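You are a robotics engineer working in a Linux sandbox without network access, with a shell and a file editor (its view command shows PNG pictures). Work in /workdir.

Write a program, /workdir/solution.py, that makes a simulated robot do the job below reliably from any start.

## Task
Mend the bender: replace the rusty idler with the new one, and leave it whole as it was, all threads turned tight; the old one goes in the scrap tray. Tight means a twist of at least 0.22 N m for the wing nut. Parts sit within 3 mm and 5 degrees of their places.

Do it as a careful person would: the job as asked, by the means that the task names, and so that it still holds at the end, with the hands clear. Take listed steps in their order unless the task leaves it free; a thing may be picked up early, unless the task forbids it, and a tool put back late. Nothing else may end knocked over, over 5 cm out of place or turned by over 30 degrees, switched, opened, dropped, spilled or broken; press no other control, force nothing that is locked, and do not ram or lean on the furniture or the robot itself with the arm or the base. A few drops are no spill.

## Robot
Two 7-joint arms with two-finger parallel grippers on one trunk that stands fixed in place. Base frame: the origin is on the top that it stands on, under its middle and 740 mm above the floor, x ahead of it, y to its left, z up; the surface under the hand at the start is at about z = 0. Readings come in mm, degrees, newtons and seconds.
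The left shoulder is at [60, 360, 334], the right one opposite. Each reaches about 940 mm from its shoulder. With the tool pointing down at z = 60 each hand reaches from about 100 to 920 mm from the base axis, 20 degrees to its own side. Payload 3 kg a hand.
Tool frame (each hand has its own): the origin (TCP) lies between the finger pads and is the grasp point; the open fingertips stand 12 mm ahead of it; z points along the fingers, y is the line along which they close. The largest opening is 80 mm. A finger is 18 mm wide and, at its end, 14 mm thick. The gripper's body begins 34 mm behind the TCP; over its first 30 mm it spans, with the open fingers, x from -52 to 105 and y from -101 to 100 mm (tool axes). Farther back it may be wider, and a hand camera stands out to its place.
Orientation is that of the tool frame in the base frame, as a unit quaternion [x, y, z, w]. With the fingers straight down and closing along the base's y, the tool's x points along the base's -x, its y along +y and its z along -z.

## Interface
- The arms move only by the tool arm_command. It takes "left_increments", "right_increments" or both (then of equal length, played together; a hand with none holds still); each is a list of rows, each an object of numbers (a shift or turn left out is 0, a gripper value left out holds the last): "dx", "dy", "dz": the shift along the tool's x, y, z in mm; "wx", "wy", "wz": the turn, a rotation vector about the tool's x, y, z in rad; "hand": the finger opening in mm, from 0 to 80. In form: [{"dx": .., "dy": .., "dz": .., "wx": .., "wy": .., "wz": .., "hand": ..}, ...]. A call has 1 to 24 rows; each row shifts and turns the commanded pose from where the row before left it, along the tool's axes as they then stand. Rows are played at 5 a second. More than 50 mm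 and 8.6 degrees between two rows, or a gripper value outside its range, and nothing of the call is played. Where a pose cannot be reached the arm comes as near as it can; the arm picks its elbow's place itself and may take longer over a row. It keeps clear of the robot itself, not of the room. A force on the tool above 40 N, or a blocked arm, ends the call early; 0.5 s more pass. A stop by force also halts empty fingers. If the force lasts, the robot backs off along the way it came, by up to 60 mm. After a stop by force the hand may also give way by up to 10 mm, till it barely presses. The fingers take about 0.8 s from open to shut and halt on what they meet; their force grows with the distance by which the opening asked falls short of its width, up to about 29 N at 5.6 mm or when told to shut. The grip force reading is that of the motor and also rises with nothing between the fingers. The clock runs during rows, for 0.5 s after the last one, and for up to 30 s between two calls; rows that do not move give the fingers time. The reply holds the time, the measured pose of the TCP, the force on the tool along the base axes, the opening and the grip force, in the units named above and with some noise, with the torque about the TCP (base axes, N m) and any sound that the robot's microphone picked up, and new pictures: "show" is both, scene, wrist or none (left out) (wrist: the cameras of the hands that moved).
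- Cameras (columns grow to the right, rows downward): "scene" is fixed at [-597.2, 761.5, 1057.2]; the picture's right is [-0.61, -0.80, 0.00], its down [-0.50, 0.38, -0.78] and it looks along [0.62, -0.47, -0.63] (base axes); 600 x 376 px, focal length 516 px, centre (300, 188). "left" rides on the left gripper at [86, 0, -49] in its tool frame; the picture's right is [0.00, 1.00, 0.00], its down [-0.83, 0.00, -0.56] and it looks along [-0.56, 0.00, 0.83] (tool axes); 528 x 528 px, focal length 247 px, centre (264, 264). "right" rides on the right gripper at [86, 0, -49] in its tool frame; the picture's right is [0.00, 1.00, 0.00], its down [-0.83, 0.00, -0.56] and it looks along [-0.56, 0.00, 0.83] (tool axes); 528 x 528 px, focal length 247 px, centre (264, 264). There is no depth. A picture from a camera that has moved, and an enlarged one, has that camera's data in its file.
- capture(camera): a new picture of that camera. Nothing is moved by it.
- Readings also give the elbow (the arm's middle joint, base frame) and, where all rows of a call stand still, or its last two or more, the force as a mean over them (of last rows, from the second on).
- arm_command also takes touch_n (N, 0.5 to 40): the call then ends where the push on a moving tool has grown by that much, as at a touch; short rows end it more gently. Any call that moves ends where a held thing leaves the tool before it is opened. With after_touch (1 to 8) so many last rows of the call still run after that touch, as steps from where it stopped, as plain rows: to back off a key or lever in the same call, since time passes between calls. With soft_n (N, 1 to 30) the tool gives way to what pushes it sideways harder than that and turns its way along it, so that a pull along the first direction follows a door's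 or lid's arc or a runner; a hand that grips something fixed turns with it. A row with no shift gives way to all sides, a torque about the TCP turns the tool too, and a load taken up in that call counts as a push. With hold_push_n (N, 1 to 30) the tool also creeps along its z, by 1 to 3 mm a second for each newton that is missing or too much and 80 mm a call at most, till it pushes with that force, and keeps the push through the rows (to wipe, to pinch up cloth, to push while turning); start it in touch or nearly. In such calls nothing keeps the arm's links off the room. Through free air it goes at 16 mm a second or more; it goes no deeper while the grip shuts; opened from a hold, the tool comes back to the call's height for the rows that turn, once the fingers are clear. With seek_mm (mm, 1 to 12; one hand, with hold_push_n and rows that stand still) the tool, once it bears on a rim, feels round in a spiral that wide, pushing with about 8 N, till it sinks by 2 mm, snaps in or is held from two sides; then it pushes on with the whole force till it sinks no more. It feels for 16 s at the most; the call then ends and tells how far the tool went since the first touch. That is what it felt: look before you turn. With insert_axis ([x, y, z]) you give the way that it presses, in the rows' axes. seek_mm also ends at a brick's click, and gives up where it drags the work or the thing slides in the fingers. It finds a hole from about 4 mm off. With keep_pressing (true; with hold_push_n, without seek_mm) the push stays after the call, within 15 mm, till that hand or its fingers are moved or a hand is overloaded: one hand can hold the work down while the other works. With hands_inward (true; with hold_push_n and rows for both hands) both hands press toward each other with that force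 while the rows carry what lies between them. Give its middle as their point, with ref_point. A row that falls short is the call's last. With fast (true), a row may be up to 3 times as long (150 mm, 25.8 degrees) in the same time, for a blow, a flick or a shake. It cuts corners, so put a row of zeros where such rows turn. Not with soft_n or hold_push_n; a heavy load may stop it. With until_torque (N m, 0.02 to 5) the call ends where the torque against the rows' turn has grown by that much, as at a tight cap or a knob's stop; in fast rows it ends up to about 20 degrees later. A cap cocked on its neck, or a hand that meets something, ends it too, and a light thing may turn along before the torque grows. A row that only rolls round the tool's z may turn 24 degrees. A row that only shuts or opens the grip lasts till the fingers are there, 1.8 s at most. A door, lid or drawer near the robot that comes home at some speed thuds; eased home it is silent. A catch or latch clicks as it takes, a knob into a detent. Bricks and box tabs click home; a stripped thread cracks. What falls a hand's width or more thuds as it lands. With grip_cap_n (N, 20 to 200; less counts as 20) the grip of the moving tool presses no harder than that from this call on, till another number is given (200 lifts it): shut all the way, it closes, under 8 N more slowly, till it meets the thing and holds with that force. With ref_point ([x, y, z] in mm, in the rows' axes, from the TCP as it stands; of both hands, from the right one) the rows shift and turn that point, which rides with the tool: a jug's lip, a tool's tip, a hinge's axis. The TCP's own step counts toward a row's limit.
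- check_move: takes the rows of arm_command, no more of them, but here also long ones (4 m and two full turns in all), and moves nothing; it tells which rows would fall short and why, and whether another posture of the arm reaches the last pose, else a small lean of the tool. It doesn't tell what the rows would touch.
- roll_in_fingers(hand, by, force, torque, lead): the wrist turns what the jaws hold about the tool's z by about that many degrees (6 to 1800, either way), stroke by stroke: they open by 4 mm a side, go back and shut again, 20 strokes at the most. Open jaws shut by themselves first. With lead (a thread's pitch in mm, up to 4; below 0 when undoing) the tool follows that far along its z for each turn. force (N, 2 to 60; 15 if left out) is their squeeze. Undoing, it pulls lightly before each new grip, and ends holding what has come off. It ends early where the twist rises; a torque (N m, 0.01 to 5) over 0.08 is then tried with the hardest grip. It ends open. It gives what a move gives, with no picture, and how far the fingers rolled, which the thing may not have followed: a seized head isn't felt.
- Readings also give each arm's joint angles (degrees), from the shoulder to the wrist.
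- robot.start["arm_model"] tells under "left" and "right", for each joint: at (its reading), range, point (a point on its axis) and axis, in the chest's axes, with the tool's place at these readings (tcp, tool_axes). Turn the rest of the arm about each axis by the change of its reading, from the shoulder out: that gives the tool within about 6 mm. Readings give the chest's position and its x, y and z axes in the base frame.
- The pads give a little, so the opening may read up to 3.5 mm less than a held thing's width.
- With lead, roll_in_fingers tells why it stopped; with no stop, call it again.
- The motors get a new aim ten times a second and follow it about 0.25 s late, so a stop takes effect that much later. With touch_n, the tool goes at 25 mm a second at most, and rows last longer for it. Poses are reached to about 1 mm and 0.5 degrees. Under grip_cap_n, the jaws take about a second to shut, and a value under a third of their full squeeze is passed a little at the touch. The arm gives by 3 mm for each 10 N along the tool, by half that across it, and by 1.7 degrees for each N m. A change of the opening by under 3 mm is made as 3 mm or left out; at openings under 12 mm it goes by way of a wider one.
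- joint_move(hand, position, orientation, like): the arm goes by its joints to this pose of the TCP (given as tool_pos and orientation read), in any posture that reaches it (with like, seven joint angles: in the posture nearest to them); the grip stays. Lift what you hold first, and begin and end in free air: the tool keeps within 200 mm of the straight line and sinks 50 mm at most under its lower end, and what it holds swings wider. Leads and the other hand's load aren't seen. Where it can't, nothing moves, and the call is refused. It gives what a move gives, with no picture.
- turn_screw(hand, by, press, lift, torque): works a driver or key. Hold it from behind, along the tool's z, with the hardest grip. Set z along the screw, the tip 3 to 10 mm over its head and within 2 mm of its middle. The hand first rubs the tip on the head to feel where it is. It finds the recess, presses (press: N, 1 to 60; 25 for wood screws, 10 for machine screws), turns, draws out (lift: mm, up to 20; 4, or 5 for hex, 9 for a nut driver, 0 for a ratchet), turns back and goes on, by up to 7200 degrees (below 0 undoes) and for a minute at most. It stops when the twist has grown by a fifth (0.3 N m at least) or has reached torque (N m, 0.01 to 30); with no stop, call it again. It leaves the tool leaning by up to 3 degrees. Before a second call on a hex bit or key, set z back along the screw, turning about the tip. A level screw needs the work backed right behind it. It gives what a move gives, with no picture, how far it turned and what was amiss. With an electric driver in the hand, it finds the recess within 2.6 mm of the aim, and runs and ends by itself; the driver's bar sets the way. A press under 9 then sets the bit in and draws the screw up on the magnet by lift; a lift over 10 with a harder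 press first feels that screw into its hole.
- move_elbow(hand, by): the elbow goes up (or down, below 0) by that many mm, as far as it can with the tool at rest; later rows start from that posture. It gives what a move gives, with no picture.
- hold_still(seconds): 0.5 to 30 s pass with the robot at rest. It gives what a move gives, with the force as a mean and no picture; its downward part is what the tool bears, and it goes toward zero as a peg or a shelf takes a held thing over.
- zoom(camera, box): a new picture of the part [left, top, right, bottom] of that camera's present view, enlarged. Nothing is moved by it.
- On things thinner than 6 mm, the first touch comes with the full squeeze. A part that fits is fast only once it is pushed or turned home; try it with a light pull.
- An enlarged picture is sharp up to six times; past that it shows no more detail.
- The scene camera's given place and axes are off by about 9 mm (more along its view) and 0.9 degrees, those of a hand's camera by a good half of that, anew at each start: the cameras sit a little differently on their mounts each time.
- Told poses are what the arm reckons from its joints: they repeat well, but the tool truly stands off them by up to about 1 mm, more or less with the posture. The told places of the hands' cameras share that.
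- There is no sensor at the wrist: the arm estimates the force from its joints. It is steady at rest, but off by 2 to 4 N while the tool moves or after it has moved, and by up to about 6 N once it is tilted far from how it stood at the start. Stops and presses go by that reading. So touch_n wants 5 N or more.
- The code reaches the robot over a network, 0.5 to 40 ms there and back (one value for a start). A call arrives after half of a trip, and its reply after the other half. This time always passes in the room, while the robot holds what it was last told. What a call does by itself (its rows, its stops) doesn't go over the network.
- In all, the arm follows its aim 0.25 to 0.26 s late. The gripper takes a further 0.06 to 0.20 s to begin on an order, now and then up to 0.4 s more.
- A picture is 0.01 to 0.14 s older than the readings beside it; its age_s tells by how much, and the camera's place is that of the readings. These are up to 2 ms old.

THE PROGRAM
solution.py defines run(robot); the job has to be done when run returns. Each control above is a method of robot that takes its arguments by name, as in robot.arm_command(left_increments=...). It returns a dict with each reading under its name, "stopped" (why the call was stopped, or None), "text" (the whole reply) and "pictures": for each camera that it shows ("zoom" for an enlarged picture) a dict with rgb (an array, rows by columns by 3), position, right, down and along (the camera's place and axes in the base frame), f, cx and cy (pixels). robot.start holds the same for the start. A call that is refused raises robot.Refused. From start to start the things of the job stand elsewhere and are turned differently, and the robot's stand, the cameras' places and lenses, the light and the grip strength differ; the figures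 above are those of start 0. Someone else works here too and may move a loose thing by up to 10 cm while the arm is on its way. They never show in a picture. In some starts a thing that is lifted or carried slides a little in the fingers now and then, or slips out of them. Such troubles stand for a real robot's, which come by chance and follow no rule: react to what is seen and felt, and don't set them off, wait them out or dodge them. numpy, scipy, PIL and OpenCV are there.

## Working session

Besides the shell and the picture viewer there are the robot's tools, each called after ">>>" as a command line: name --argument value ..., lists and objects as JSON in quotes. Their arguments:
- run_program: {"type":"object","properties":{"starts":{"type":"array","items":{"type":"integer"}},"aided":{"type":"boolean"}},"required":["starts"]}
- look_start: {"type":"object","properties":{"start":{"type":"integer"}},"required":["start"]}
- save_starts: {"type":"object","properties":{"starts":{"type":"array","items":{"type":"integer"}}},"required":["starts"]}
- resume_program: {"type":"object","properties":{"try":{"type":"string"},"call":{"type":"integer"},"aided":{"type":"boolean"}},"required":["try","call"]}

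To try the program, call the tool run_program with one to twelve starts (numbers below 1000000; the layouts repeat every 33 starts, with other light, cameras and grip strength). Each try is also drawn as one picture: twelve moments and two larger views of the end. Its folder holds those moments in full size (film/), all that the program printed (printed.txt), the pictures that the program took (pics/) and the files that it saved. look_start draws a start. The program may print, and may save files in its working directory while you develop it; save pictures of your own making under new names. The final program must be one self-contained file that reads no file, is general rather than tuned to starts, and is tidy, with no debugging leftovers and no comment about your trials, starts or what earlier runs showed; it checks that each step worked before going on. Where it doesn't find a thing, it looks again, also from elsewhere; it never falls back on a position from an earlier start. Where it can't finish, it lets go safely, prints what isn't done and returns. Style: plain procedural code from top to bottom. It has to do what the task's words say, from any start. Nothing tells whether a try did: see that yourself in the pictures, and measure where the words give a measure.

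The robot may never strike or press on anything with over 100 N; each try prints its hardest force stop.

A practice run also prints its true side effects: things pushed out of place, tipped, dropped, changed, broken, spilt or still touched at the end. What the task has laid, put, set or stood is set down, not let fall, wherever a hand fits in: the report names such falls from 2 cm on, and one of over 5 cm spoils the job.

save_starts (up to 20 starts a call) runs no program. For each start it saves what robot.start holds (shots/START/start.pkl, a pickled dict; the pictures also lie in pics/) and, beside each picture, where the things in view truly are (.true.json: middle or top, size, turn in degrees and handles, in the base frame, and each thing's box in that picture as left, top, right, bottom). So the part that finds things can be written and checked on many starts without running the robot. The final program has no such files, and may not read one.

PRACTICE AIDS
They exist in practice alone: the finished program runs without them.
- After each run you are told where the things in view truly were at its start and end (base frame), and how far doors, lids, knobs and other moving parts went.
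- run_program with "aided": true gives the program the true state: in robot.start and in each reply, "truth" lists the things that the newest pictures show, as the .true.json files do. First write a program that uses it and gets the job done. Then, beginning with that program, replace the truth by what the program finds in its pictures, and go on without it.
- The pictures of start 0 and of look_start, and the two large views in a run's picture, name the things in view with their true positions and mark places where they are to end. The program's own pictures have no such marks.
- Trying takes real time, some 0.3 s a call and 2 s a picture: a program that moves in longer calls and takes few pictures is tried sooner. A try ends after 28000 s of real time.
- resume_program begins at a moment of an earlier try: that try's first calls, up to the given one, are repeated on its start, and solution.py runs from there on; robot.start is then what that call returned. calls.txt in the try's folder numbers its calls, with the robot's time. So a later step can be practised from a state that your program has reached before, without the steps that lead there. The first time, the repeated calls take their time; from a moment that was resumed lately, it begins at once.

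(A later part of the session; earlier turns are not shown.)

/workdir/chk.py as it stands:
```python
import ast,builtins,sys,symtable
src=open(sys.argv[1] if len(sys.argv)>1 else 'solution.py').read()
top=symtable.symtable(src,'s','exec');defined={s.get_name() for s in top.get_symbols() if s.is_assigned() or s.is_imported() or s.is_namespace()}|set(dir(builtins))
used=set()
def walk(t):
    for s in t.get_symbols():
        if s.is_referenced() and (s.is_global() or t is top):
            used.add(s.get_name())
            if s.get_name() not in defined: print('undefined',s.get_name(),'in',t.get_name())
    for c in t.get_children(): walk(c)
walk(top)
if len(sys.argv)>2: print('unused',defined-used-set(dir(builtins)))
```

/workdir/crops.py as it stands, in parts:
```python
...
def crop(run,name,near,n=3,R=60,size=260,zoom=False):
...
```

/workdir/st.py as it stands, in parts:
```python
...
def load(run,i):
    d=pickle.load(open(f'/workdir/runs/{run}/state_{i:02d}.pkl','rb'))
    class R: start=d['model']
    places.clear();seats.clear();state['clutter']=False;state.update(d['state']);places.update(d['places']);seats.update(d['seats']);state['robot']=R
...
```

>>> run_program --starts '[294,295,296,297,298,299,300,301,302,303,304,305]'

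```text
start 294: the program ran to its end; ended at 1309 s after 845 calls; force stops 1, the hardest at 40 N; side effects: none; picture: runs/068_start294/film.png
truly, at the start (base frame, mm): idler middle [156.0, 142.0, 31.0], turned -90.0 degrees; idler middle [71.0, 230.0, 15.0], turned 171.0 degrees; top plate middle [171.0, 100.0, 57.0], turned -90.0 degrees; crank middle [225.0, 100.0, 100.0], turned 0.0 degrees; wing nut middle [170.0, 192.0, 65.0], turned -90.0 degrees; wing nut middle [170.0, 8.0, 65.0], turned -90.0 degrees; shaft cap middle [187.0, 100.0, 102.0], turned -90.0 degrees; rusty idler middle [156.0, 58.0, 31.0], turned -90.0 degrees; scrap tray top [210.0, -220.0, 4.0], turned -90.0 degrees; leaflet middle [448.0, 388.0, 133.0], turned -73.0 degrees; rolled hoop middle [490.0, -200.0, 10.0], turned -90.0 degrees; rolled hoop middle [510.0, -360.0, 10.0], turned -90.0 degrees; scrap tray middle [210.0, -220.0, 15.0], turned -90.0 degrees
truly, at the end (base frame, mm): idler middle [156.0, 142.0, 31.0], turned -90.0 degrees; idler middle [156.0, 59.0, 31.0], turned 156.0 degrees; drive roller middle [187.0, 100.0, 59.0], turned -90.0 degrees; top plate middle [172.0, 100.0, 57.0], turned -90.0 degrees; crank middle [226.0, 99.0, 100.0], turned 0.0 degrees; wing nut middle [170.0, 192.0, 65.0], turned -24.0 degrees; wing nut middle [170.0, 8.0, 65.0], turned -41.0 degrees; shaft cap middle [188.0, 100.0, 102.0], turned -91.0 degrees; rusty idler middle [228.0, -197.0, 19.0], turned 45.0 degrees; scrap tray top [210.0, -220.0, 4.0], turned -90.0 degrees; leaflet middle [448.0, 388.0, 133.0], turned -73.0 degrees
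The bender is mended.

start 295: the program ran to its end; ended at 1437 s after 856 calls; force stops 1, the hardest at 40 N; side effects: none; picture: runs/068_start295/film.png
truly, at the start (base frame, mm): idler middle [156.0, 42.0, 31.0], turned -90.0 degrees; idler middle [125.0, 211.0, 15.0], turned 105.0 degrees; top plate middle [172.0, 0.0, 57.0], turned -90.0 degrees; crank middle [225.0, 0.0, 100.0], turned 0.0 degrees; wing nut middle [170.0, 92.0, 65.0], turned -90.0 degrees; wing nut middle [170.0, -92.0, 65.0], turned -90.0 degrees; shaft cap middle [187.0, 0.0, 102.0], turned -90.0 degrees; rusty idler middle [156.0, -42.0, 31.0], turned -90.0 degrees; scrap tray top [210.0, -320.0, 4.0], turned -90.0 degrees; leaflet middle [414.0, 116.0, 133.0], turned -84.0 degrees; rolled hoop middle [490.0, -300.0, 10.0], turned -90.0 degrees; rolled hoop middle [510.0, -460.0, 10.0], turned -90.0 degrees
truly, at the end (base frame, mm): idler middle [156.0, 42.0, 31.0], turned -90.0 degrees; idler middle [156.0, -42.0, 31.0], turned 85.0 degrees; drive roller middle [186.0, 0.0, 59.0], turned -89.0 degrees; top plate middle [171.0, 0.0, 57.0], turned -90.0 degrees; crank middle [226.0, 1.0, 100.0], turned 1.0 degrees; wing nut middle [170.0, 92.0, 65.0], turned -12.0 degrees; wing nut middle [170.0, -92.0, 65.0], turned -53.0 degrees; shaft cap middle [187.0, 0.0, 102.0], turned -90.0 degrees; rusty idler middle [225.0, -298.0, 19.0], turned -85.0 degrees; scrap tray top [210.0, -320.0, 4.0], turned -90.0 degrees; leaflet middle [414.0, 116.0, 133.0], turned -84.0 degrees
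the near nut slipped out of the fingers
The bender is mended.

start 296: the program ran to its end; ended at 1620 s after 1109 calls; force stops 0; side effects: none; picture: runs/068_start296/film.png
truly, at the start (base frame, mm): idler middle [274.0, 216.0, 15.0], turned -8.0 degrees; top plate middle [122.0, 150.0, 57.0], turned -90.0 degrees; crank middle [175.0, 150.0, 100.0], turned 0.0 degrees; wing nut middle [120.0, 58.0, 65.0], turned -90.0 degrees; shaft cap middle [137.0, 150.0, 102.0], turned -90.0 degrees; rusty idler middle [106.0, 108.0, 31.0], turned -90.0 degrees; scrap tray top [160.0, -170.0, 4.0], turned -90.0 degrees; rolled hoop middle [460.0, -310.0, 10.0], turned -90.0 degrees; leaflet middle [441.0, 386.0, 133.0], turned -89.0 degrees; rolled hoop middle [440.0, -150.0, 10.0], turned -90.0 degrees; scrap tray middle [160.0, -170.0, 15.0], turned -90.0 degrees
truly, at the end (base frame, mm): idler middle [106.0, 108.0, 31.0], turned -54.0 degrees; drive roller middle [136.0, 150.0, 59.0], turned -90.0 degrees; top plate middle [122.0, 149.0, 57.0], turned -90.0 degrees; crank middle [175.0, 150.0, 101.0], turned 0.0 degrees; wing nut middle [120.0, 242.0, 65.0], turned -40.0 degrees; wing nut middle [120.0, 58.0, 65.0], turned -122.0 degrees; shaft cap middle [137.0, 150.0, 102.0], turned -89.0 degrees; rusty idler middle [176.0, -149.0, 19.0], turned -156.0 degrees; scrap tray top [160.0, -170.0, 4.0], turned -90.0 degrees; leaflet middle [441.0, 386.0, 133.0], turned -89.0 degrees
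The bender is mended.

start 297: the program ran to its end; ended at 1765 s after 1240 calls; force stops 1, the hardest at 40 N; side effects: none; picture: runs/068_start297/film.png
truly, at the start (base frame, mm): idler middle [106.0, 192.0, 31.0], turned -90.0 degrees; idler middle [232.0, 94.0, 15.0], turned -100.0 degrees; top plate middle [122.0, 150.0, 57.0], turned -90.0 degrees; crank middle [175.0, 150.0, 100.0], turned 0.0 degrees; wing nut middle [120.0, 242.0, 65.0], turned -90.0 degrees; wing nut middle [120.0, 58.0, 65.0], turned -90.0 degrees; shaft cap middle [137.0, 150.0, 102.0], turned -90.0 degrees; rusty idler middle [106.0, 108.0, 31.0], turned -90.0 degrees; scrap tray top [160.0, -170.0, 4.0], turned -90.0 degrees; leaflet middle [429.0, 367.0, 133.0], turned -84.0 degrees; rolled hoop middle [460.0, -310.0, 10.0], turned -90.0 degrees; rolled hoop middle [440.0, -150.0, 10.0], turned -90.0 degrees
truly, at the end (base frame, mm): idler middle [106.0, 192.0, 31.0], turned -90.0 degrees; idler middle [105.0, 108.0, 31.0], turned -166.0 degrees; drive roller middle [136.0, 150.0, 59.0], turned -90.0 degrees; top plate middle [121.0, 150.0, 57.0], turned -90.0 degrees; crank middle [175.0, 151.0, 101.0], turned 0.0 degrees; wing nut middle [120.0, 242.0, 65.0], turned -40.0 degrees; wing nut middle [120.0, 58.0, 65.0], turned -115.0 degrees; shaft cap middle [136.0, 150.0, 102.0], turned -89.0 degrees; rusty idler middle [173.0, -149.0, 19.0], turned -153.0 degrees; scrap tray top [160.0, -170.0, 4.0], turned -90.0 degrees; leaflet middle [429.0, 367.0, 133.0], turned -84.0 degrees
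the new idler slipped out of the fingers
the near nut slipped out of the fingers
The bender is mended.

start 298: the program ran to its end; ended at 1716 s after 1249 calls; force stops 0; side effects: none; picture: runs/068_start298/film.png
truly, at the start (base frame, mm): idler middle [106.0, 192.0, 31.0], turned -90.0 degrees; idler middle [177.0, 328.0, 15.0], turned -70.0 degrees; top plate middle [122.0, 150.0, 57.0], turned -90.0 degrees; crank middle [175.0, 150.0, 100.0], turned 0.0 degrees; wing nut middle [120.0, 242.0, 65.0], turned -90.0 degrees; wing nut middle [120.0, 58.0, 65.0], turned -90.0 degrees; shaft cap middle [137.0, 150.0, 102.0], turned -90.0 degrees; rusty idler middle [106.0, 108.0, 31.0], turned -90.0 degrees; scrap tray top [160.0, -170.0, 4.0], turned -90.0 degrees; leaflet middle [441.0, 410.0, 133.0], turned -87.0 degrees; rolled hoop middle [460.0, -310.0, 10.0], turned -90.0 degrees; rolled hoop middle [440.0, -150.0, 10.0], turned -90.0 degrees; scrap tray middle [160.0, -170.0, 15.0], turned -90.0 degrees
truly, at the end (base frame, mm): idler middle [106.0, 192.0, 31.0], turned -90.0 degrees; idler middle [106.0, 108.0, 31.0], turned -118.0 degrees; drive roller middle [136.0, 150.0, 59.0], turned -89.0 degrees; top plate middle [121.0, 150.0, 57.0], turned -90.0 degrees; crank middle [175.0, 150.0, 101.0], turned 1.0 degrees; wing nut middle [120.0, 242.0, 65.0], turned -36.0 degrees; wing nut middle [120.0, 58.0, 65.0], turned -110.0 degrees; shaft cap middle [136.0, 150.0, 102.0], turned -90.0 degrees; rusty idler middle [176.0, -149.0, 19.0], turned -160.0 degrees; scrap tray top [160.0, -170.0, 4.0], turned -90.0 degrees; leaflet middle [441.0, 410.0, 133.0], turned -87.0 degrees
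The bender is mended.

start 299: the program ran to its end; ended at 1257 s after 799 calls; force stops 0; side effects: none; picture: runs/068_start299/film.png
truly, at the start (base frame, mm): idler middle [156.0, 142.0, 31.0], turned -90.0 degrees; idler middle [218.0, 300.0, 15.0], turned -11.0 degrees; top plate middle [172.0, 100.0, 57.0], turned -90.0 degrees; crank middle [225.0, 100.0, 100.0], turned 0.0 degrees; wing nut middle [170.0, 192.0, 65.0], turned -90.0 degrees; wing nut middle [170.0, 8.0, 65.0], turned -90.0 degrees; shaft cap middle [187.0, 100.0, 102.0], turned -90.0 degrees; rusty idler middle [156.0, 58.0, 31.0], turned -90.0 degrees; leaflet middle [389.0, 169.0, 133.0], turned -90.0 degrees; rolled hoop middle [490.0, -200.0, 10.0], turned -90.0 degrees
truly, at the end (base frame, mm): idler middle [156.0, 142.0, 31.0], turned -90.0 degrees; idler middle [156.0, 58.0, 31.0], turned -49.0 degrees; drive roller middle [187.0, 100.0, 59.0], turned -91.0 degrees; top plate middle [172.0, 100.0, 57.0], turned -90.0 degrees; crank middle [226.0, 99.0, 100.0], turned -1.0 degrees; wing nut middle [170.0, 192.0, 65.0], turned -3.0 degrees; wing nut middle [170.0, 8.0, 65.0], turned 0.0 degrees; shaft cap middle [188.0, 100.0, 102.0], turned -89.0 degrees; rusty idler middle [226.0, -198.0, 19.0], turned 48.0 degrees; scrap tray top [210.0, -220.0, 4.0], turned -90.0 degrees; leaflet middle [389.0, 169.0, 133.0], turned -90.0 degrees
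The bender is mended.

start 300: the program ran to its end; ended at 1868 s after 1993 calls; force stops 2, the hardest at 40 N; side effects: none; picture: runs/068_start300/film.png
truly, at the start (base frame, mm): idler middle [206.0, 415.0, 15.0], turned 90.0 degrees; top plate middle [122.0, 150.0, 57.0], turned -90.0 degrees; crank middle [175.0, 150.0, 100.0], turned 0.0 degrees; wing nut middle [120.0, 242.0, 65.0], turned -90.0 degrees; wing nut middle [120.0, 58.0, 65.0], turned -90.0 degrees; shaft cap middle [137.0, 150.0, 102.0], turned -90.0 degrees; rusty idler middle [106.0, 108.0, 31.0], turned -90.0 degrees; leaflet middle [422.0, 374.0, 133.0], turned -88.0 degrees; rolled hoop middle [460.0, -310.0, 10.0], turned -90.0 degrees; rolled hoop middle [440.0, -150.0, 10.0], turned -90.0 degrees
truly, at the end (base frame, mm): idler middle [106.0, 192.0, 31.0], turned -90.0 degrees; idler middle [106.0, 108.0, 31.0], turned 47.0 degrees; drive roller middle [137.0, 150.0, 59.0], turned -89.0 degrees; top plate middle [122.0, 150.0, 57.0], turned -90.0 degrees; crank middle [176.0, 151.0, 100.0], turned 1.0 degrees; wing nut middle [120.0, 242.0, 65.0], turned -40.0 degrees; wing nut middle [120.0, 58.0, 65.0], turned -120.0 degrees; shaft cap middle [137.0, 150.0, 102.0], turned -90.0 degrees; rusty idler middle [178.0, -149.0, 19.0], turned -153.0 degrees; scrap tray top [160.0, -170.0, 4.0], turned -90.0 degrees; leaflet middle [422.0, 374.0, 133.0], turned -88.0 degrees
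the near nut slipped out of the fingers
the far nut slipped out of the fingers
The bender is mended.

start 301: the program ran to its end; ended at 1249 s after 757 calls; force stops 0; side effects: none; picture: runs/068_start301/film.png
truly, at the start (base frame, mm): idler middle [156.0, 142.0, 31.0], turned -90.0 degrees; idler middle [324.0, 62.0, 15.0], turned 89.0 degrees; top plate middle [172.0, 100.0, 57.0], turned -90.0 degrees; crank middle [225.0, 100.0, 100.0], turned 0.0 degrees; wing nut middle [170.0, 192.0, 65.0], turned -90.0 degrees; wing nut middle [170.0, 8.0, 65.0], turned -90.0 degrees; shaft cap middle [187.0, 100.0, 102.0], turned -90.0 degrees; rusty idler middle [156.0, 58.0, 31.0], turned -90.0 degrees; scrap tray top [210.0, -220.0, 4.0], turned -90.0 degrees; leaflet middle [462.0, 357.0, 133.0], turned -88.0 degrees; rolled hoop middle [490.0, -200.0, 10.0], turned -90.0 degrees; rolled hoop middle [510.0, -360.0, 10.0], turned -90.0 degrees
truly, at the end (base frame, mm): idler middle [156.0, 142.0, 31.0], turned -90.0 degrees; idler middle [156.0, 58.0, 31.0], turned 84.0 degrees; drive roller middle [186.0, 100.0, 59.0], turned -91.0 degrees; top plate middle [171.0, 99.0, 57.0], turned -90.0 degrees; crank middle [225.0, 99.0, 101.0], turned -1.0 degrees; wing nut middle [170.0, 192.0, 65.0], turned -8.0 degrees; wing nut middle [170.0, 8.0, 65.0], turned 2.0 degrees; shaft cap middle [187.0, 100.0, 102.0], turned -90.0 degrees; rusty idler middle [224.0, -199.0, 19.0], turned 48.0 degrees; scrap tray top [210.0, -220.0, 4.0], turned -90.0 degrees; leaflet middle [462.0, 357.0, 133.0], turned -88.0 degrees
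the fingers did not close on the far nut
The bender is mended.

start 302: the program ran to its end; ended at 1802 s after 1224 calls; force stops 0; side effects: none; picture: runs/068_start302/film.png
truly, at the start (base frame, mm): idler middle [235.0, 164.0, 15.0], turned -132.0 degrees; top plate middle [122.0, 150.0, 57.0], turned -90.0 degrees; crank middle [175.0, 150.0, 100.0], turned 0.0 degrees; wing nut middle [120.0, 58.0, 65.0], turned -90.0 degrees; shaft cap middle [137.0, 150.0, 102.0], turned -90.0 degrees; rusty idler middle [106.0, 108.0, 31.0], turned -90.0 degrees; scrap tray top [160.0, -170.0, 4.0], turned -90.0 degrees; rolled hoop middle [460.0, -310.0, 10.0], turned -90.0 degrees; rolled hoop middle [440.0, -150.0, 10.0], turned -90.0 degrees; leaflet middle [409.0, 412.0, 133.0], turned -93.0 degrees; scrap tray middle [160.0, -170.0, 15.0], turned -90.0 degrees
truly, at the end (base frame, mm): idler middle [106.0, 192.0, 31.0], turned -90.0 degrees; idler middle [106.0, 108.0, 31.0], turned 149.0 degrees; drive roller middle [137.0, 150.0, 59.0], turned -90.0 degrees; top plate middle [122.0, 149.0, 57.0], turned -90.0 degrees; crank middle [176.0, 150.0, 100.0], turned 0.0 degrees; wing nut middle [120.0, 242.0, 65.0], turned -41.0 degrees; wing nut middle [120.0, 58.0, 65.0], turned -109.0 degrees; shaft cap middle [137.0, 150.0, 102.0], turned -90.0 degrees; rusty idler middle [174.0, -151.0, 19.0], turned -156.0 degrees; scrap tray top [160.0, -170.0, 4.0], turned -90.0 degrees; leaflet middle [409.0, 412.0, 133.0], turned -93.0 degrees
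the new idler slipped out of the fingers
the fingers did not close on the near nut
The bender is mended.

start 303: the program ran to its end; ended at 1210 s after 721 calls; force stops 0; side effects: none; picture: runs/068_start303/film.png
truly, at the start (base frame, mm): idler middle [156.0, 142.0, 31.0], turned -90.0 degrees; idler middle [283.0, 94.0, 15.0], turned 53.0 degrees; top plate middle [172.0, 100.0, 57.0], turned -90.0 degrees; crank middle [225.0, 100.0, 100.0], turned 0.0 degrees; wing nut middle [170.0, 192.0, 65.0], turned -90.0 degrees; wing nut middle [170.0, 8.0, 65.0], turned -90.0 degrees; shaft cap middle [187.0, 100.0, 102.0], turned -90.0 degrees; rusty idler middle [156.0, 58.0, 31.0], turned -90.0 degrees; leaflet middle [473.0, 189.0, 133.0], turned -95.0 degrees; rolled hoop middle [490.0, -200.0, 10.0], turned -90.0 degrees; rolled hoop middle [510.0, -360.0, 10.0], turned -90.0 degrees
truly, at the end (base frame, mm): idler middle [156.0, 142.0, 31.0], turned -90.0 degrees; idler middle [156.0, 59.0, 31.0], turned 16.0 degrees; drive roller middle [186.0, 100.0, 59.0], turned -90.0 degrees; top plate middle [171.0, 100.0, 57.0], turned -90.0 degrees; crank middle [225.0, 100.0, 101.0], turned 0.0 degrees; wing nut middle [170.0, 192.0, 65.0], turned -10.0 degrees; wing nut middle [170.0, 8.0, 65.0], turned 9.0 degrees; shaft cap middle [186.0, 100.0, 102.0], turned -90.0 degrees; rusty idler middle [225.0, -199.0, 19.0], turned 48.0 degrees; scrap tray top [210.0, -220.0, 4.0], turned -90.0 degrees; leaflet middle [473.0, 189.0, 133.0], turned -95.0 degrees
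The bender is mended.

start 304: the program ran to its end; ended at 1828 s after 1232 calls; force stops 0; side effects: none; picture: runs/068_start304/film.png
truly, at the start (base frame, mm): idler middle [106.0, 192.0, 31.0], turned -90.0 degrees; idler middle [235.0, 101.0, 15.0], turned 97.0 degrees; top plate middle [122.0, 150.0, 57.0], turned -90.0 degrees; crank middle [175.0, 150.0, 100.0], turned 0.0 degrees; wing nut middle [120.0, 242.0, 65.0], turned -90.0 degrees; wing nut middle [120.0, 58.0, 65.0], turned -90.0 degrees; shaft cap middle [137.0, 150.0, 102.0], turned -90.0 degrees; leaflet middle [401.0, 337.0, 133.0], turned -95.0 degrees; rolled hoop middle [460.0, -310.0, 10.0], turned -90.0 degrees; rolled hoop middle [440.0, -150.0, 10.0], turned -90.0 degrees
truly, at the end (base frame, mm): idler middle [106.0, 192.0, 31.0], turned -90.0 degrees; drive roller middle [136.0, 150.0, 59.0], turned -89.0 degrees; top plate middle [121.0, 149.0, 57.0], turned -90.0 degrees; crank middle [175.0, 150.0, 101.0], turned 1.0 degrees; wing nut middle [120.0, 242.0, 65.0], turned -37.0 degrees; wing nut middle [120.0, 58.0, 65.0], turned -117.0 degrees; shaft cap middle [136.0, 150.0, 102.0], turned -98.0 degrees; rusty idler middle [175.0, -149.0, 19.0], turned 3.0 degrees; scrap tray top [160.0, -170.0, 4.0], turned -90.0 degrees; leaflet middle [401.0, 337.0, 133.0], turned -95.0 degrees
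the rusty idler slipped out of the fingers
the fingers did not close on the new idler
the new idler slipped out of the fingers
The bender is mended.

start 305: the program ran to its end; ended at 1660 s after 1155 calls; force stops 0; side effects: none; picture: runs/068_start305/film.png
truly, at the start (base frame, mm): idler middle [106.0, 192.0, 31.0], turned -90.0 degrees; idler middle [17.0, 150.0, 15.0], turned -119.0 degrees; top plate middle [122.0, 150.0, 57.0], turned -90.0 degrees; crank middle [175.0, 150.0, 100.0], turned 0.0 degrees; wing nut middle [120.0, 242.0, 65.0], turned -90.0 degrees; shaft cap middle [137.0, 150.0, 102.0], turned -90.0 degrees; scrap tray top [160.0, -170.0, 4.0], turned -90.0 degrees; rolled hoop middle [460.0, -310.0, 10.0], turned -90.0 degrees; rolled hoop middle [440.0, -150.0, 10.0], turned -90.0 degrees; leaflet middle [400.0, 269.0, 133.0], turned -106.0 degrees; scrap tray middle [160.0, -170.0, 15.0], turned -90.0 degrees
truly, at the end (base frame, mm): idler middle [106.0, 192.0, 31.0], turned -90.0 degrees; drive roller middle [137.0, 150.0, 59.0], turned -90.0 degrees; top plate middle [122.0, 150.0, 57.0], turned -90.0 degrees; crank middle [176.0, 150.0, 100.0], turned 0.0 degrees; wing nut middle [120.0, 242.0, 65.0], turned -33.0 degrees; wing nut middle [120.0, 58.0, 65.0], turned -111.0 degrees; shaft cap middle [138.0, 150.0, 102.0], turned -90.0 degrees; rusty idler middle [177.0, -150.0, 19.0], turned 42.0 degrees; scrap tray top [160.0, -170.0, 4.0], turned -90.0 degrees; leaflet middle [400.0, 269.0, 133.0], turned -106.0 degrees
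The bender is mended.
```

```bash
cd /workdir; cat > under.py <<'E'
import sys,json,glob,re,numpy as np
from PIL import Image
rows=[]
for run in sys.argv[1:]:
    fs=sorted(glob.glob(f'runs/{run}/pics/*_right.png'),key=lambda f:int(re.findall(r'(\d+)_right',f)[0]))[-9:];ims=[]
    for f in fs:
        d=json.load(open(f[:-3]+'json'));l=np.array([d['right'],d['down'],d['along']])@(np.array([106,140,35])-d['position']);p=l[:2]/l[2]*d['f']+[d['cx'],d['cy']]
        r=120*d['f']/l[2]
        if l[2]>0 and np.abs(p-264).max()<200 and np.linalg.norm(l)<330: ims.append(Image.open(f).crop((p[0]-r,p[1]-r,p[0]+r,p[1]+r)).resize((320,320),Image.BICUBIC))
    rows.append(ims[-3:])
m=Image.new('RGB',(960,320*len(rows)));[m.paste(i,(320*k,320*j)) for j,ims in enumerate(rows) for k,i in enumerate(ims)];m.save('/tmp/m.png')
E
python3 under.py 068_start304 068_start305
```

```text
(no output)
```

View /tmp/m.png

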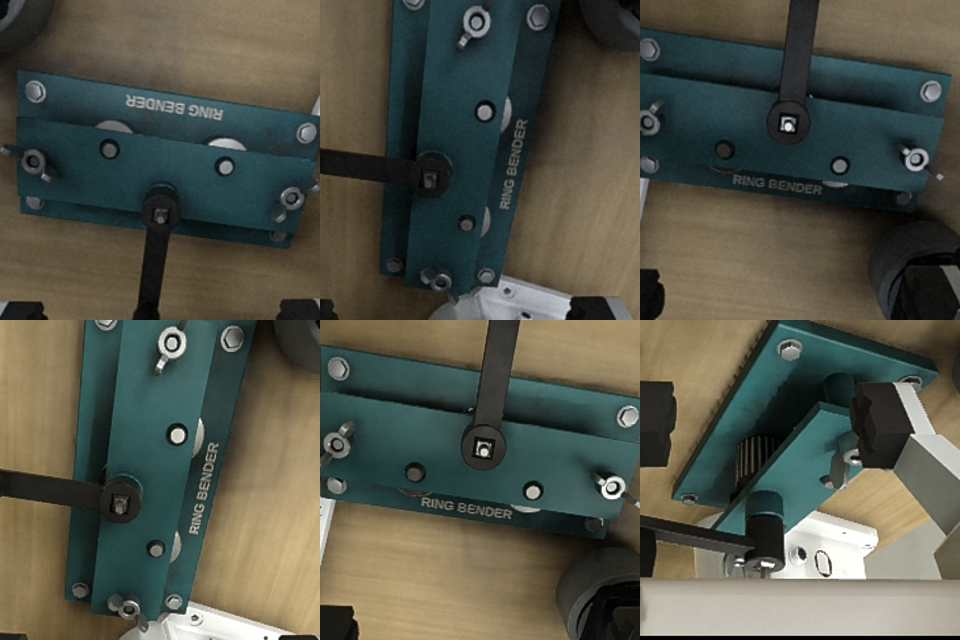

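```bash
cd /workdir && cmp solution.py sol_068.py && echo same && python3 chk.py solution.py x; wc -l solution.py; grep -n -i -E "truth|debug|open\(|pickle|start 0|trial" solution.py | head
```

```text
same
unused {'run'}
1856 solution.py
804:            trial = rated(middle + step[:3] * radius_of(kind) / 2, Rotation.from_rotvec(step[3:]).as_matrix() @ axes)
805:            best[index] = max(best[index], trial, key=lambda entry: entry[0])
1136:def is_open(hand, pose, heights, points, lift):
1154:        if can_wind(grip["hand"], place, yaw, grip["tilt"]) and is_open(grip["hand"], pose, heights[0], points, grip["lift"]):
1411:            if fits and is_open("right", pose, heights, hand_points(opening), 30):
1426:            if np.linalg.norm(spot[:2] - places[name][:2]) > 40 and is_open(hand, pose, heights, points, 16):
```

>>> run_program --starts '[306,307,308,309,310,311,312,313,314,315,316,317]' --aided false

```text
start 306: the program ran to its end; ended at 1704 s after 1262 calls; force stops 0; side effects: none; picture: runs/069_start306/film.png
truly, at the start (base frame, mm): idler middle [106.0, 192.0, 31.0], turned -90.0 degrees; idler middle [188.0, 414.0, 15.0], turned 78.0 degrees; top plate middle [122.0, 150.0, 57.0], turned -90.0 degrees; crank middle [175.0, 150.0, 100.0], turned 0.0 degrees; wing nut middle [120.0, 242.0, 65.0], turned -90.0 degrees; wing nut middle [120.0, 58.0, 65.0], turned -90.0 degrees; shaft cap middle [137.0, 150.0, 102.0], turned -90.0 degrees; rusty idler middle [106.0, 108.0, 31.0], turned -90.0 degrees; rolled hoop middle [460.0, -310.0, 10.0], turned -90.0 degrees; rolled hoop middle [440.0, -150.0, 10.0], turned -90.0 degrees; leaflet middle [403.0, 225.0, 133.0], turned -77.0 degrees
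truly, at the end (base frame, mm): idler middle [106.0, 192.0, 31.0], turned -90.0 degrees; idler middle [106.0, 108.0, 31.0], turned -27.0 degrees; drive roller middle [136.0, 150.0, 59.0], turned -90.0 degrees; top plate middle [122.0, 150.0, 57.0], turned -90.0 degrees; crank middle [175.0, 150.0, 101.0], turned 0.0 degrees; wing nut middle [120.0, 242.0, 65.0], turned -37.0 degrees; wing nut middle [120.0, 58.0, 65.0], turned -108.0 degrees; shaft cap middle [137.0, 150.0, 102.0], turned -89.0 degrees; rusty idler middle [176.0, -150.0, 19.0], turned 76.0 degrees; scrap tray top [160.0, -170.0, 4.0], turned -90.0 degrees; leaflet middle [403.0, 225.0, 133.0], turned -77.0 degrees
The bender is mended.

start 307: the program ran to its end; ended at 1647 s after 1134 calls; force stops 1, the hardest at 40 N; side effects: none; picture: runs/069_start307/film.png
truly, at the start (base frame, mm): idler middle [106.0, 192.0, 31.0], turned -90.0 degrees; idler middle [262.0, 65.0, 15.0], turned 33.0 degrees; drive roller middle [136.0, 150.0, 59.0], turned -90.0 degrees; top plate middle [122.0, 150.0, 57.0], turned -90.0 degrees; crank middle [175.0, 150.0, 100.0], turned 0.0 degrees; wing nut middle [120.0, 242.0, 65.0], turned -90.0 degrees; wing nut middle [120.0, 58.0, 65.0], turned -90.0 degrees; shaft cap middle [137.0, 150.0, 102.0], turned -90.0 degrees; scrap tray top [160.0, -170.0, 4.0], turned -90.0 degrees; rolled hoop middle [460.0, -310.0, 10.0], turned -90.0 degrees; leaflet middle [379.0, 405.0, 133.0], turned -77.0 degrees; rolled hoop middle [440.0, -150.0, 10.0], turned -90.0 degrees; scrap tray middle [160.0, -170.0, 15.0], turned -90.0 degrees
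truly, at the end (base frame, mm): idler middle [106.0, 192.0, 31.0], turned -90.0 degrees; idler middle [106.0, 108.0, 31.0], turned 22.0 degrees; drive roller middle [136.0, 150.0, 59.0], turned -90.0 degrees; top plate middle [121.0, 149.0, 57.0], turned -90.0 degrees; crank middle [175.0, 150.0, 101.0], turned 0.0 degrees; wing nut middle [120.0, 242.0, 65.0], turned -49.0 degrees; wing nut middle [120.0, 58.0, 65.0], turned -114.0 degrees; shaft cap middle [136.0, 150.0, 102.0], turned -127.0 degrees; rusty idler middle [175.0, -149.0, 19.0], turned -157.0 degrees; scrap tray top [160.0, -170.0, 4.0], turned -90.0 degrees; leaflet middle [379.0, 405.0, 133.0], turned -77.0 degrees
The bender is mended.

start 308: the program ran to its end; ended at 1246 s after 782 calls; force stops 0; side effects: none; picture: runs/069_start308/film.png
truly, at the start (base frame, mm): idler middle [156.0, 142.0, 31.0], turned -90.0 degrees; idler middle [181.0, 350.0, 15.0], turned -37.0 degrees; top plate middle [172.0, 100.0, 57.0], turned -90.0 degrees; crank middle [225.0, 100.0, 100.0], turned 0.0 degrees; wing nut middle [170.0, 192.0, 65.0], turned -90.0 degrees; wing nut middle [170.0, 8.0, 65.0], turned -90.0 degrees; shaft cap middle [187.0, 100.0, 102.0], turned -90.0 degrees; rusty idler middle [156.0, 58.0, 31.0], turned -90.0 degrees; rolled hoop middle [510.0, -360.0, 10.0], turned -90.0 degrees; leaflet middle [445.0, 361.0, 133.0], turned -88.0 degrees; rolled hoop middle [490.0, -200.0, 10.0], turned -90.0 degrees
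truly, at the end (base frame, mm): idler middle [156.0, 142.0, 31.0], turned -90.0 degrees; idler middle [157.0, 58.0, 31.0], turned -101.0 degrees; drive roller middle [186.0, 100.0, 59.0], turned -90.0 degrees; top plate middle [172.0, 100.0, 57.0], turned -90.0 degrees; crank middle [225.0, 99.0, 101.0], turned 0.0 degrees; wing nut middle [170.0, 192.0, 65.0], turned -7.0 degrees; wing nut middle [170.0, 8.0, 65.0], turned 2.0 degrees; shaft cap middle [187.0, 100.0, 101.0], turned -90.0 degrees; rusty idler middle [224.0, -198.0, 19.0], turned 49.0 degrees; scrap tray top [210.0, -220.0, 4.0], turned -90.0 degrees; leaflet middle [445.0, 361.0, 133.0], turned -88.0 degrees
The bender is mended.

start 309: the program ran to its end; ended at 1837 s after 1916 calls; force stops 1, the hardest at 40 N; side effects: none; picture: runs/069_start309/film.png
truly, at the start (base frame, mm): idler middle [106.0, 192.0, 31.0], turned -90.0 degrees; idler middle [29.0, 167.0, 15.0], turned 19.0 degrees; top plate middle [122.0, 150.0, 57.0], turned -90.0 degrees; crank middle [175.0, 150.0, 100.0], turned 0.0 degrees; wing nut middle [120.0, 242.0, 65.0], turned -90.0 degrees; wing nut middle [120.0, 58.0, 65.0], turned -90.0 degrees; shaft cap middle [137.0, 150.0, 102.0], turned -90.0 degrees; rusty idler middle [106.0, 108.0, 31.0], turned -90.0 degrees; scrap tray top [160.0, -170.0, 4.0], turned -90.0 degrees; leaflet middle [332.0, 469.0, 133.0], turned -109.0 degrees; rolled hoop middle [460.0, -310.0, 10.0], turned -90.0 degrees; rolled hoop middle [440.0, -150.0, 10.0], turned -90.0 degrees
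truly, at the end (base frame, mm): idler middle [106.0, 192.0, 31.0], turned -90.0 degrees; idler middle [106.0, 108.0, 31.0], turned -1.0 degrees; drive roller middle [136.0, 150.0, 59.0], turned -89.0 degrees; top plate middle [121.0, 149.0, 57.0], turned -90.0 degrees; crank middle [176.0, 150.0, 100.0], turned 1.0 degrees; wing nut middle [120.0, 242.0, 65.0], turned -36.0 degrees; wing nut middle [120.0, 58.0, 65.0], turned -109.0 degrees; shaft cap middle [137.0, 150.0, 102.0], turned -91.0 degrees; rusty idler middle [175.0, -150.0, 19.0], turned -166.0 degrees; scrap tray top [160.0, -170.0, 4.0], turned -90.0 degrees; leaflet middle [332.0, 469.0, 133.0], turned -109.0 degrees
the new idler slipped out of the fingers
The bender is mended.

start 310: the program ran to its end; ended at 1733 s after 1270 calls; force stops 0; side effects: none; picture: runs/069_start310/film.png
truly, at the start (base frame, mm): idler middle [106.0, 192.0, 31.0], turned -90.0 degrees; idler middle [186.0, 327.0, 15.0], turned -51.0 degrees; top plate middle [122.0, 150.0, 57.0], turned -90.0 degrees; crank middle [175.0, 150.0, 100.0], turned 0.0 degrees; wing nut middle [120.0, 242.0, 65.0], turned -90.0 degrees; wing nut middle [120.0, 58.0, 65.0], turned -90.0 degrees; shaft cap middle [137.0, 150.0, 102.0], turned -90.0 degrees; rusty idler middle [106.0, 108.0, 31.0], turned -90.0 degrees; scrap tray top [160.0, -170.0, 4.0], turned -90.0 degrees; rolled hoop middle [460.0, -310.0, 10.0], turned -90.0 degrees; rolled hoop middle [440.0, -150.0, 10.0], turned -90.0 degrees; leaflet middle [403.0, 227.0, 133.0], turned -92.0 degrees; scrap tray middle [160.0, -170.0, 15.0], turned -90.0 degrees
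truly, at the end (base frame, mm): idler middle [106.0, 192.0, 31.0], turned -90.0 degrees; idler middle [106.0, 108.0, 31.0], turned -74.0 degrees; drive roller middle [136.0, 150.0, 59.0], turned -91.0 degrees; top plate middle [121.0, 150.0, 57.0], turned -90.0 degrees; crank middle [175.0, 150.0, 101.0], turned -1.0 degrees; wing nut middle [120.0, 242.0, 65.0], turned -40.0 degrees; wing nut middle [120.0, 58.0, 65.0], turned -110.0 degrees; shaft cap middle [136.0, 150.0, 102.0], turned -90.0 degrees; rusty idler middle [173.0, -150.0, 19.0], turned 103.0 degrees; scrap tray top [160.0, -170.0, 4.0], turned -90.0 degrees; leaflet middle [403.0, 227.0, 133.0], turned -92.0 degrees
The bender is mended.

start 311: the program ran to its end; ended at 1631 s after 1143 calls; force stops 0; side effects: none; picture: runs/069_start311/film.png
truly, at the start (base frame, mm): idler middle [280.0, 366.0, 15.0], turned 130.0 degrees; top plate middle [122.0, 150.0, 57.0], turned -90.0 degrees; crank middle [175.0, 150.0, 100.0], turned 0.0 degrees; wing nut middle [120.0, 242.0, 65.0], turned -90.0 degrees; wing nut middle [120.0, 58.0, 65.0], turned -90.0 degrees; shaft cap middle [137.0, 150.0, 102.0], turned -90.0 degrees; rusty idler middle [106.0, 108.0, 31.0], turned -90.0 degrees; scrap tray top [160.0, -170.0, 4.0], turned -90.0 degrees; leaflet middle [448.0, 343.0, 133.0], turned -93.0 degrees; rolled hoop middle [460.0, -310.0, 10.0], turned -90.0 degrees; rolled hoop middle [440.0, -150.0, 10.0], turned -90.0 degrees
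truly, at the end (base frame, mm): idler middle [106.0, 108.0, 31.0], turned 93.0 degrees; drive roller middle [136.0, 150.0, 59.0], turned -90.0 degrees; top plate middle [121.0, 150.0, 57.0], turned -90.0 degrees; crank middle [175.0, 150.0, 101.0], turned 0.0 degrees; wing nut middle [120.0, 242.0, 65.0], turned -45.0 degrees; wing nut middle [120.0, 58.0, 65.0], turned -113.0 degrees; shaft cap middle [137.0, 150.0, 102.0], turned -91.0 degrees; rusty idler middle [174.0, -150.0, 19.0], turned -157.0 degrees; scrap tray top [160.0, -170.0, 4.0], turned -90.0 degrees; leaflet middle [448.0, 343.0, 133.0], turned -93.0 degrees
The bender is mended.

start 312: the program ran to its end; ended at 1936 s after 1361 calls; force stops 0; side effects: none; picture: runs/069_start312/film.png
truly, at the start (base frame, mm): idler middle [106.0, 192.0, 31.0], turned -90.0 degrees; idler middle [166.0, 401.0, 15.0], turned -87.0 degrees; top plate middle [122.0, 150.0, 57.0], turned -90.0 degrees; crank middle [175.0, 150.0, 100.0], turned 0.0 degrees; wing nut middle [120.0, 242.0, 65.0], turned -90.0 degrees; wing nut middle [120.0, 58.0, 65.0], turned -90.0 degrees; shaft cap middle [137.0, 150.0, 102.0], turned -90.0 degrees; rusty idler middle [106.0, 108.0, 31.0], turned -90.0 degrees; leaflet middle [408.0, 394.0, 133.0], turned -81.0 degrees; rolled hoop middle [460.0, -310.0, 10.0], turned -90.0 degrees; rolled hoop middle [440.0, -150.0, 10.0], turned -90.0 degrees
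truly, at the end (base frame, mm): idler middle [106.0, 192.0, 31.0], turned -90.0 degrees; idler middle [106.0, 108.0, 31.0], turned 143.0 degrees; drive roller middle [137.0, 150.0, 59.0], turned -90.0 degrees; top plate middle [122.0, 150.0, 57.0], turned -90.0 degrees; crank middle [176.0, 151.0, 100.0], turned 0.0 degrees; wing nut middle [120.0, 242.0, 65.0], turned -37.0 degrees; wing nut middle [120.0, 58.0, 65.0], turned -110.0 degrees; shaft cap middle [137.0, 150.0, 102.0], turned -91.0 degrees; rusty idler middle [177.0, -150.0, 19.0], turned -159.0 degrees; scrap tray top [160.0, -170.0, 4.0], turned -90.0 degrees; leaflet middle [408.0, 394.0, 133.0], turned -81.0 degrees
the fingers did not close on the new idler
the new idler is not where it was
The bender is mended.

start 313: the program ran to its end; ended at 2187 s after 1456 calls; force stops 0; side effects: none; picture: runs/069_start313/film.png
truly, at the start (base frame, mm): idler middle [106.0, 192.0, 31.0], turned -90.0 degrees; top plate middle [122.0, 150.0, 57.0], turned -90.0 degrees; crank middle [175.0, 150.0, 100.0], turned 0.0 degrees; wing nut middle [120.0, 242.0, 65.0], turned -90.0 degrees; wing nut middle [120.0, 58.0, 65.0], turned -90.0 degrees; shaft cap middle [137.0, 150.0, 102.0], turned -90.0 degrees; rusty idler middle [106.0, 108.0, 31.0], turned -90.0 degrees; scrap tray top [160.0, -170.0, 4.0], turned -90.0 degrees; leaflet middle [385.0, 409.0, 133.0], turned -85.0 degrees; rolled hoop middle [460.0, -310.0, 10.0], turned -90.0 degrees; rolled hoop middle [440.0, -150.0, 10.0], turned -90.0 degrees
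truly, at the end (base frame, mm): idler middle [106.0, 192.0, 31.0], turned -90.0 degrees; idler middle [106.0, 108.0, 31.0], turned 140.0 degrees; drive roller middle [136.0, 150.0, 59.0], turned -90.0 degrees; top plate middle [122.0, 149.0, 57.0], turned -91.0 degrees; crank middle [176.0, 150.0, 100.0], turned 0.0 degrees; wing nut middle [120.0, 242.0, 65.0], turned -43.0 degrees; wing nut middle [120.0, 58.0, 65.0], turned -116.0 degrees; shaft cap middle [137.0, 150.0, 102.0], turned -90.0 degrees; rusty idler middle [176.0, -149.0, 19.0], turned -156.0 degrees; scrap tray top [160.0, -170.0, 4.0], turned -90.0 degrees; leaflet middle [385.0, 409.0, 133.0], turned -85.0 degrees
the near nut slipped out of the fingers
the near nut slipped out of the fingers
the near nut slipped out of the fingers
the plate slipped out of the fingers
The bender is mended.

start 314: the program ran to its end; ended at 1443 s after 991 calls; force stops 0; side effects: none; picture: runs/069_start314/film.png
truly, at the start (base frame, mm): idler middle [156.0, 42.0, 31.0], turned -90.0 degrees; idler middle [102.0, 223.0, 15.0], turned -9.0 degrees; drive roller middle [186.0, 0.0, 59.0], turned -90.0 degrees; top plate middle [172.0, 0.0, 57.0], turned -90.0 degrees; crank middle [225.0, 0.0, 100.0], turned 0.0 degrees; wing nut middle [170.0, 92.0, 65.0], turned -90.0 degrees; wing nut middle [170.0, -92.0, 65.0], turned -90.0 degrees; shaft cap middle [187.0, 0.0, 102.0], turned -90.0 degrees; rusty idler middle [156.0, -42.0, 31.0], turned -90.0 degrees; rolled hoop middle [490.0, -300.0, 10.0], turned -90.0 degrees; rolled hoop middle [510.0, -460.0, 10.0], turned -90.0 degrees; leaflet middle [458.0, 242.0, 133.0], turned -105.0 degrees
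truly, at the end (base frame, mm): idler middle [156.0, 42.0, 31.0], turned -90.0 degrees; idler middle [156.0, -42.0, 31.0], turned 17.0 degrees; drive roller middle [187.0, 0.0, 59.0], turned -91.0 degrees; top plate middle [172.0, -1.0, 57.0], turned -90.0 degrees; crank middle [226.0, -1.0, 100.0], turned -1.0 degrees; wing nut middle [170.0, 92.0, 65.0], turned 9.0 degrees; wing nut middle [170.0, -92.0, 65.0], turned -52.0 degrees; shaft cap middle [188.0, 0.0, 102.0], turned -90.0 degrees; leaflet middle [458.0, 242.0, 133.0], turned -105.0 degrees
the fingers did not close on the new idler
the new idler slipped out of the fingers
The bender is mended.

start 315: the program ran to its end; ended at 1606 s after 1140 calls; force stops 0; side effects: none; picture: runs/069_start315/film.png
truly, at the start (base frame, mm): idler middle [106.0, 192.0, 31.0], turned -90.0 degrees; idler middle [250.0, 215.0, 15.0], turned 37.0 degrees; top plate middle [122.0, 150.0, 57.0], turned -90.0 degrees; crank middle [175.0, 150.0, 100.0], turned 0.0 degrees; wing nut middle [120.0, 58.0, 65.0], turned -90.0 degrees; shaft cap middle [137.0, 150.0, 102.0], turned -90.0 degrees; rusty idler middle [106.0, 108.0, 31.0], turned -90.0 degrees; scrap tray top [160.0, -170.0, 4.0], turned -90.0 degrees; rolled hoop middle [460.0, -310.0, 10.0], turned -90.0 degrees; leaflet middle [434.0, 380.0, 133.0], turned -99.0 degrees; rolled hoop middle [440.0, -150.0, 10.0], turned -90.0 degrees; scrap tray middle [160.0, -170.0, 15.0], turned -90.0 degrees
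truly, at the end (base frame, mm): idler middle [106.0, 192.0, 31.0], turned -90.0 degrees; idler middle [106.0, 108.0, 31.0], turned -4.0 degrees; drive roller middle [136.0, 150.0, 59.0], turned -91.0 degrees; top plate middle [122.0, 151.0, 57.0], turned -90.0 degrees; crank middle [175.0, 149.0, 101.0], turned -1.0 degrees; wing nut middle [120.0, 242.0, 65.0], turned -36.0 degrees; wing nut middle [120.0, 58.0, 65.0], turned -121.0 degrees; shaft cap middle [137.0, 150.0, 102.0], turned -90.0 degrees; rusty idler middle [178.0, -149.0, 19.0], turned -158.0 degrees; scrap tray top [160.0, -170.0, 4.0], turned -90.0 degrees; leaflet middle [434.0, 380.0, 133.0], turned -99.0 degrees
The bender is mended.

start 316: the program ran to its end; ended at 2260 s after 1613 calls; force stops 0; side effects: none; picture: runs/069_start316/film.png
truly, at the start (base frame, mm): idler middle [106.0, 192.0, 31.0], turned -90.0 degrees; idler middle [267.0, 105.0, 15.0], turned 111.0 degrees; top plate middle [122.0, 150.0, 57.0], turned -90.0 degrees; crank middle [175.0, 150.0, 100.0], turned 0.0 degrees; wing nut middle [120.0, 242.0, 65.0], turned -90.0 degrees; wing nut middle [120.0, 58.0, 65.0], turned -90.0 degrees; shaft cap middle [137.0, 150.0, 102.0], turned -90.0 degrees; rusty idler middle [106.0, 108.0, 31.0], turned -90.0 degrees; scrap tray top [160.0, -170.0, 4.0], turned -90.0 degrees; rolled hoop middle [460.0, -310.0, 10.0], turned -90.0 degrees; leaflet middle [434.0, 252.0, 133.0], turned -89.0 degrees; rolled hoop middle [440.0, -150.0, 10.0], turned -90.0 degrees; scrap tray middle [160.0, -170.0, 15.0], turned -90.0 degrees
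truly, at the end (base frame, mm): idler middle [106.0, 192.0, 31.0], turned -90.0 degrees; idler middle [106.0, 108.0, 31.0], turned 74.0 degrees; drive roller middle [137.0, 150.0, 59.0], turned -91.0 degrees; top plate middle [122.0, 150.0, 57.0], turned -90.0 degrees; crank middle [176.0, 149.0, 100.0], turned -1.0 degrees; wing nut middle [120.0, 242.0, 65.0], turned -41.0 degrees; wing nut middle [120.0, 58.0, 65.0], turned -108.0 degrees; shaft cap middle [138.0, 150.0, 102.0], turned -91.0 degrees; rusty idler middle [175.0, -149.0, 19.0], turned -158.0 degrees; scrap tray top [160.0, -170.0, 4.0], turned -90.0 degrees; leaflet middle [434.0, 252.0, 133.0], turned -89.0 degrees
the far nut does not come tight
The bender is mended.

start 317: the program ran to its end; ended at 1341 s after 900 calls; force stops 0; side effects: none; picture: runs/069_start317/film.png
truly, at the start (base frame, mm): idler middle [156.0, 42.0, 31.0], turned -90.0 degrees; idler middle [76.0, 181.0, 15.0], turned -148.0 degrees; top plate middle [172.0, 0.0, 57.0], turned -90.0 degrees; crank middle [225.0, 0.0, 100.0], turned 0.0 degrees; wing nut middle [170.0, 92.0, 65.0], turned -90.0 degrees; wing nut middle [170.0, -92.0, 65.0], turned -90.0 degrees; shaft cap middle [187.0, 0.0, 102.0], turned -90.0 degrees; rusty idler middle [156.0, -42.0, 31.0], turned -90.0 degrees; scrap tray top [210.0, -320.0, 4.0], turned -90.0 degrees; rolled hoop middle [490.0, -300.0, 10.0], turned -90.0 degrees; rolled hoop middle [510.0, -460.0, 10.0], turned -90.0 degrees; leaflet middle [425.0, 280.0, 133.0], turned -111.0 degrees
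truly, at the end (base frame, mm): idler middle [156.0, 42.0, 31.0], turned -90.0 degrees; idler middle [156.0, -42.0, 31.0], turned -123.0 degrees; drive roller middle [187.0, 0.0, 59.0], turned -91.0 degrees; top plate middle [172.0, 0.0, 57.0], turned -90.0 degrees; crank middle [226.0, -1.0, 100.0], turned -1.0 degrees; wing nut middle [170.0, 92.0, 65.0], turned 10.0 degrees; wing nut middle [170.0, -92.0, 65.0], turned -56.0 degrees; shaft cap middle [188.0, 0.0, 102.0], turned -90.0 degrees; rusty idler middle [227.0, -299.0, 19.0], turned 64.0 degrees; scrap tray top [210.0, -320.0, 4.0], turned -90.0 degrees; leaflet middle [425.0, 280.0, 133.0], turned -111.0 degrees
the fingers did not close on the new idler
The bender is mended.
```

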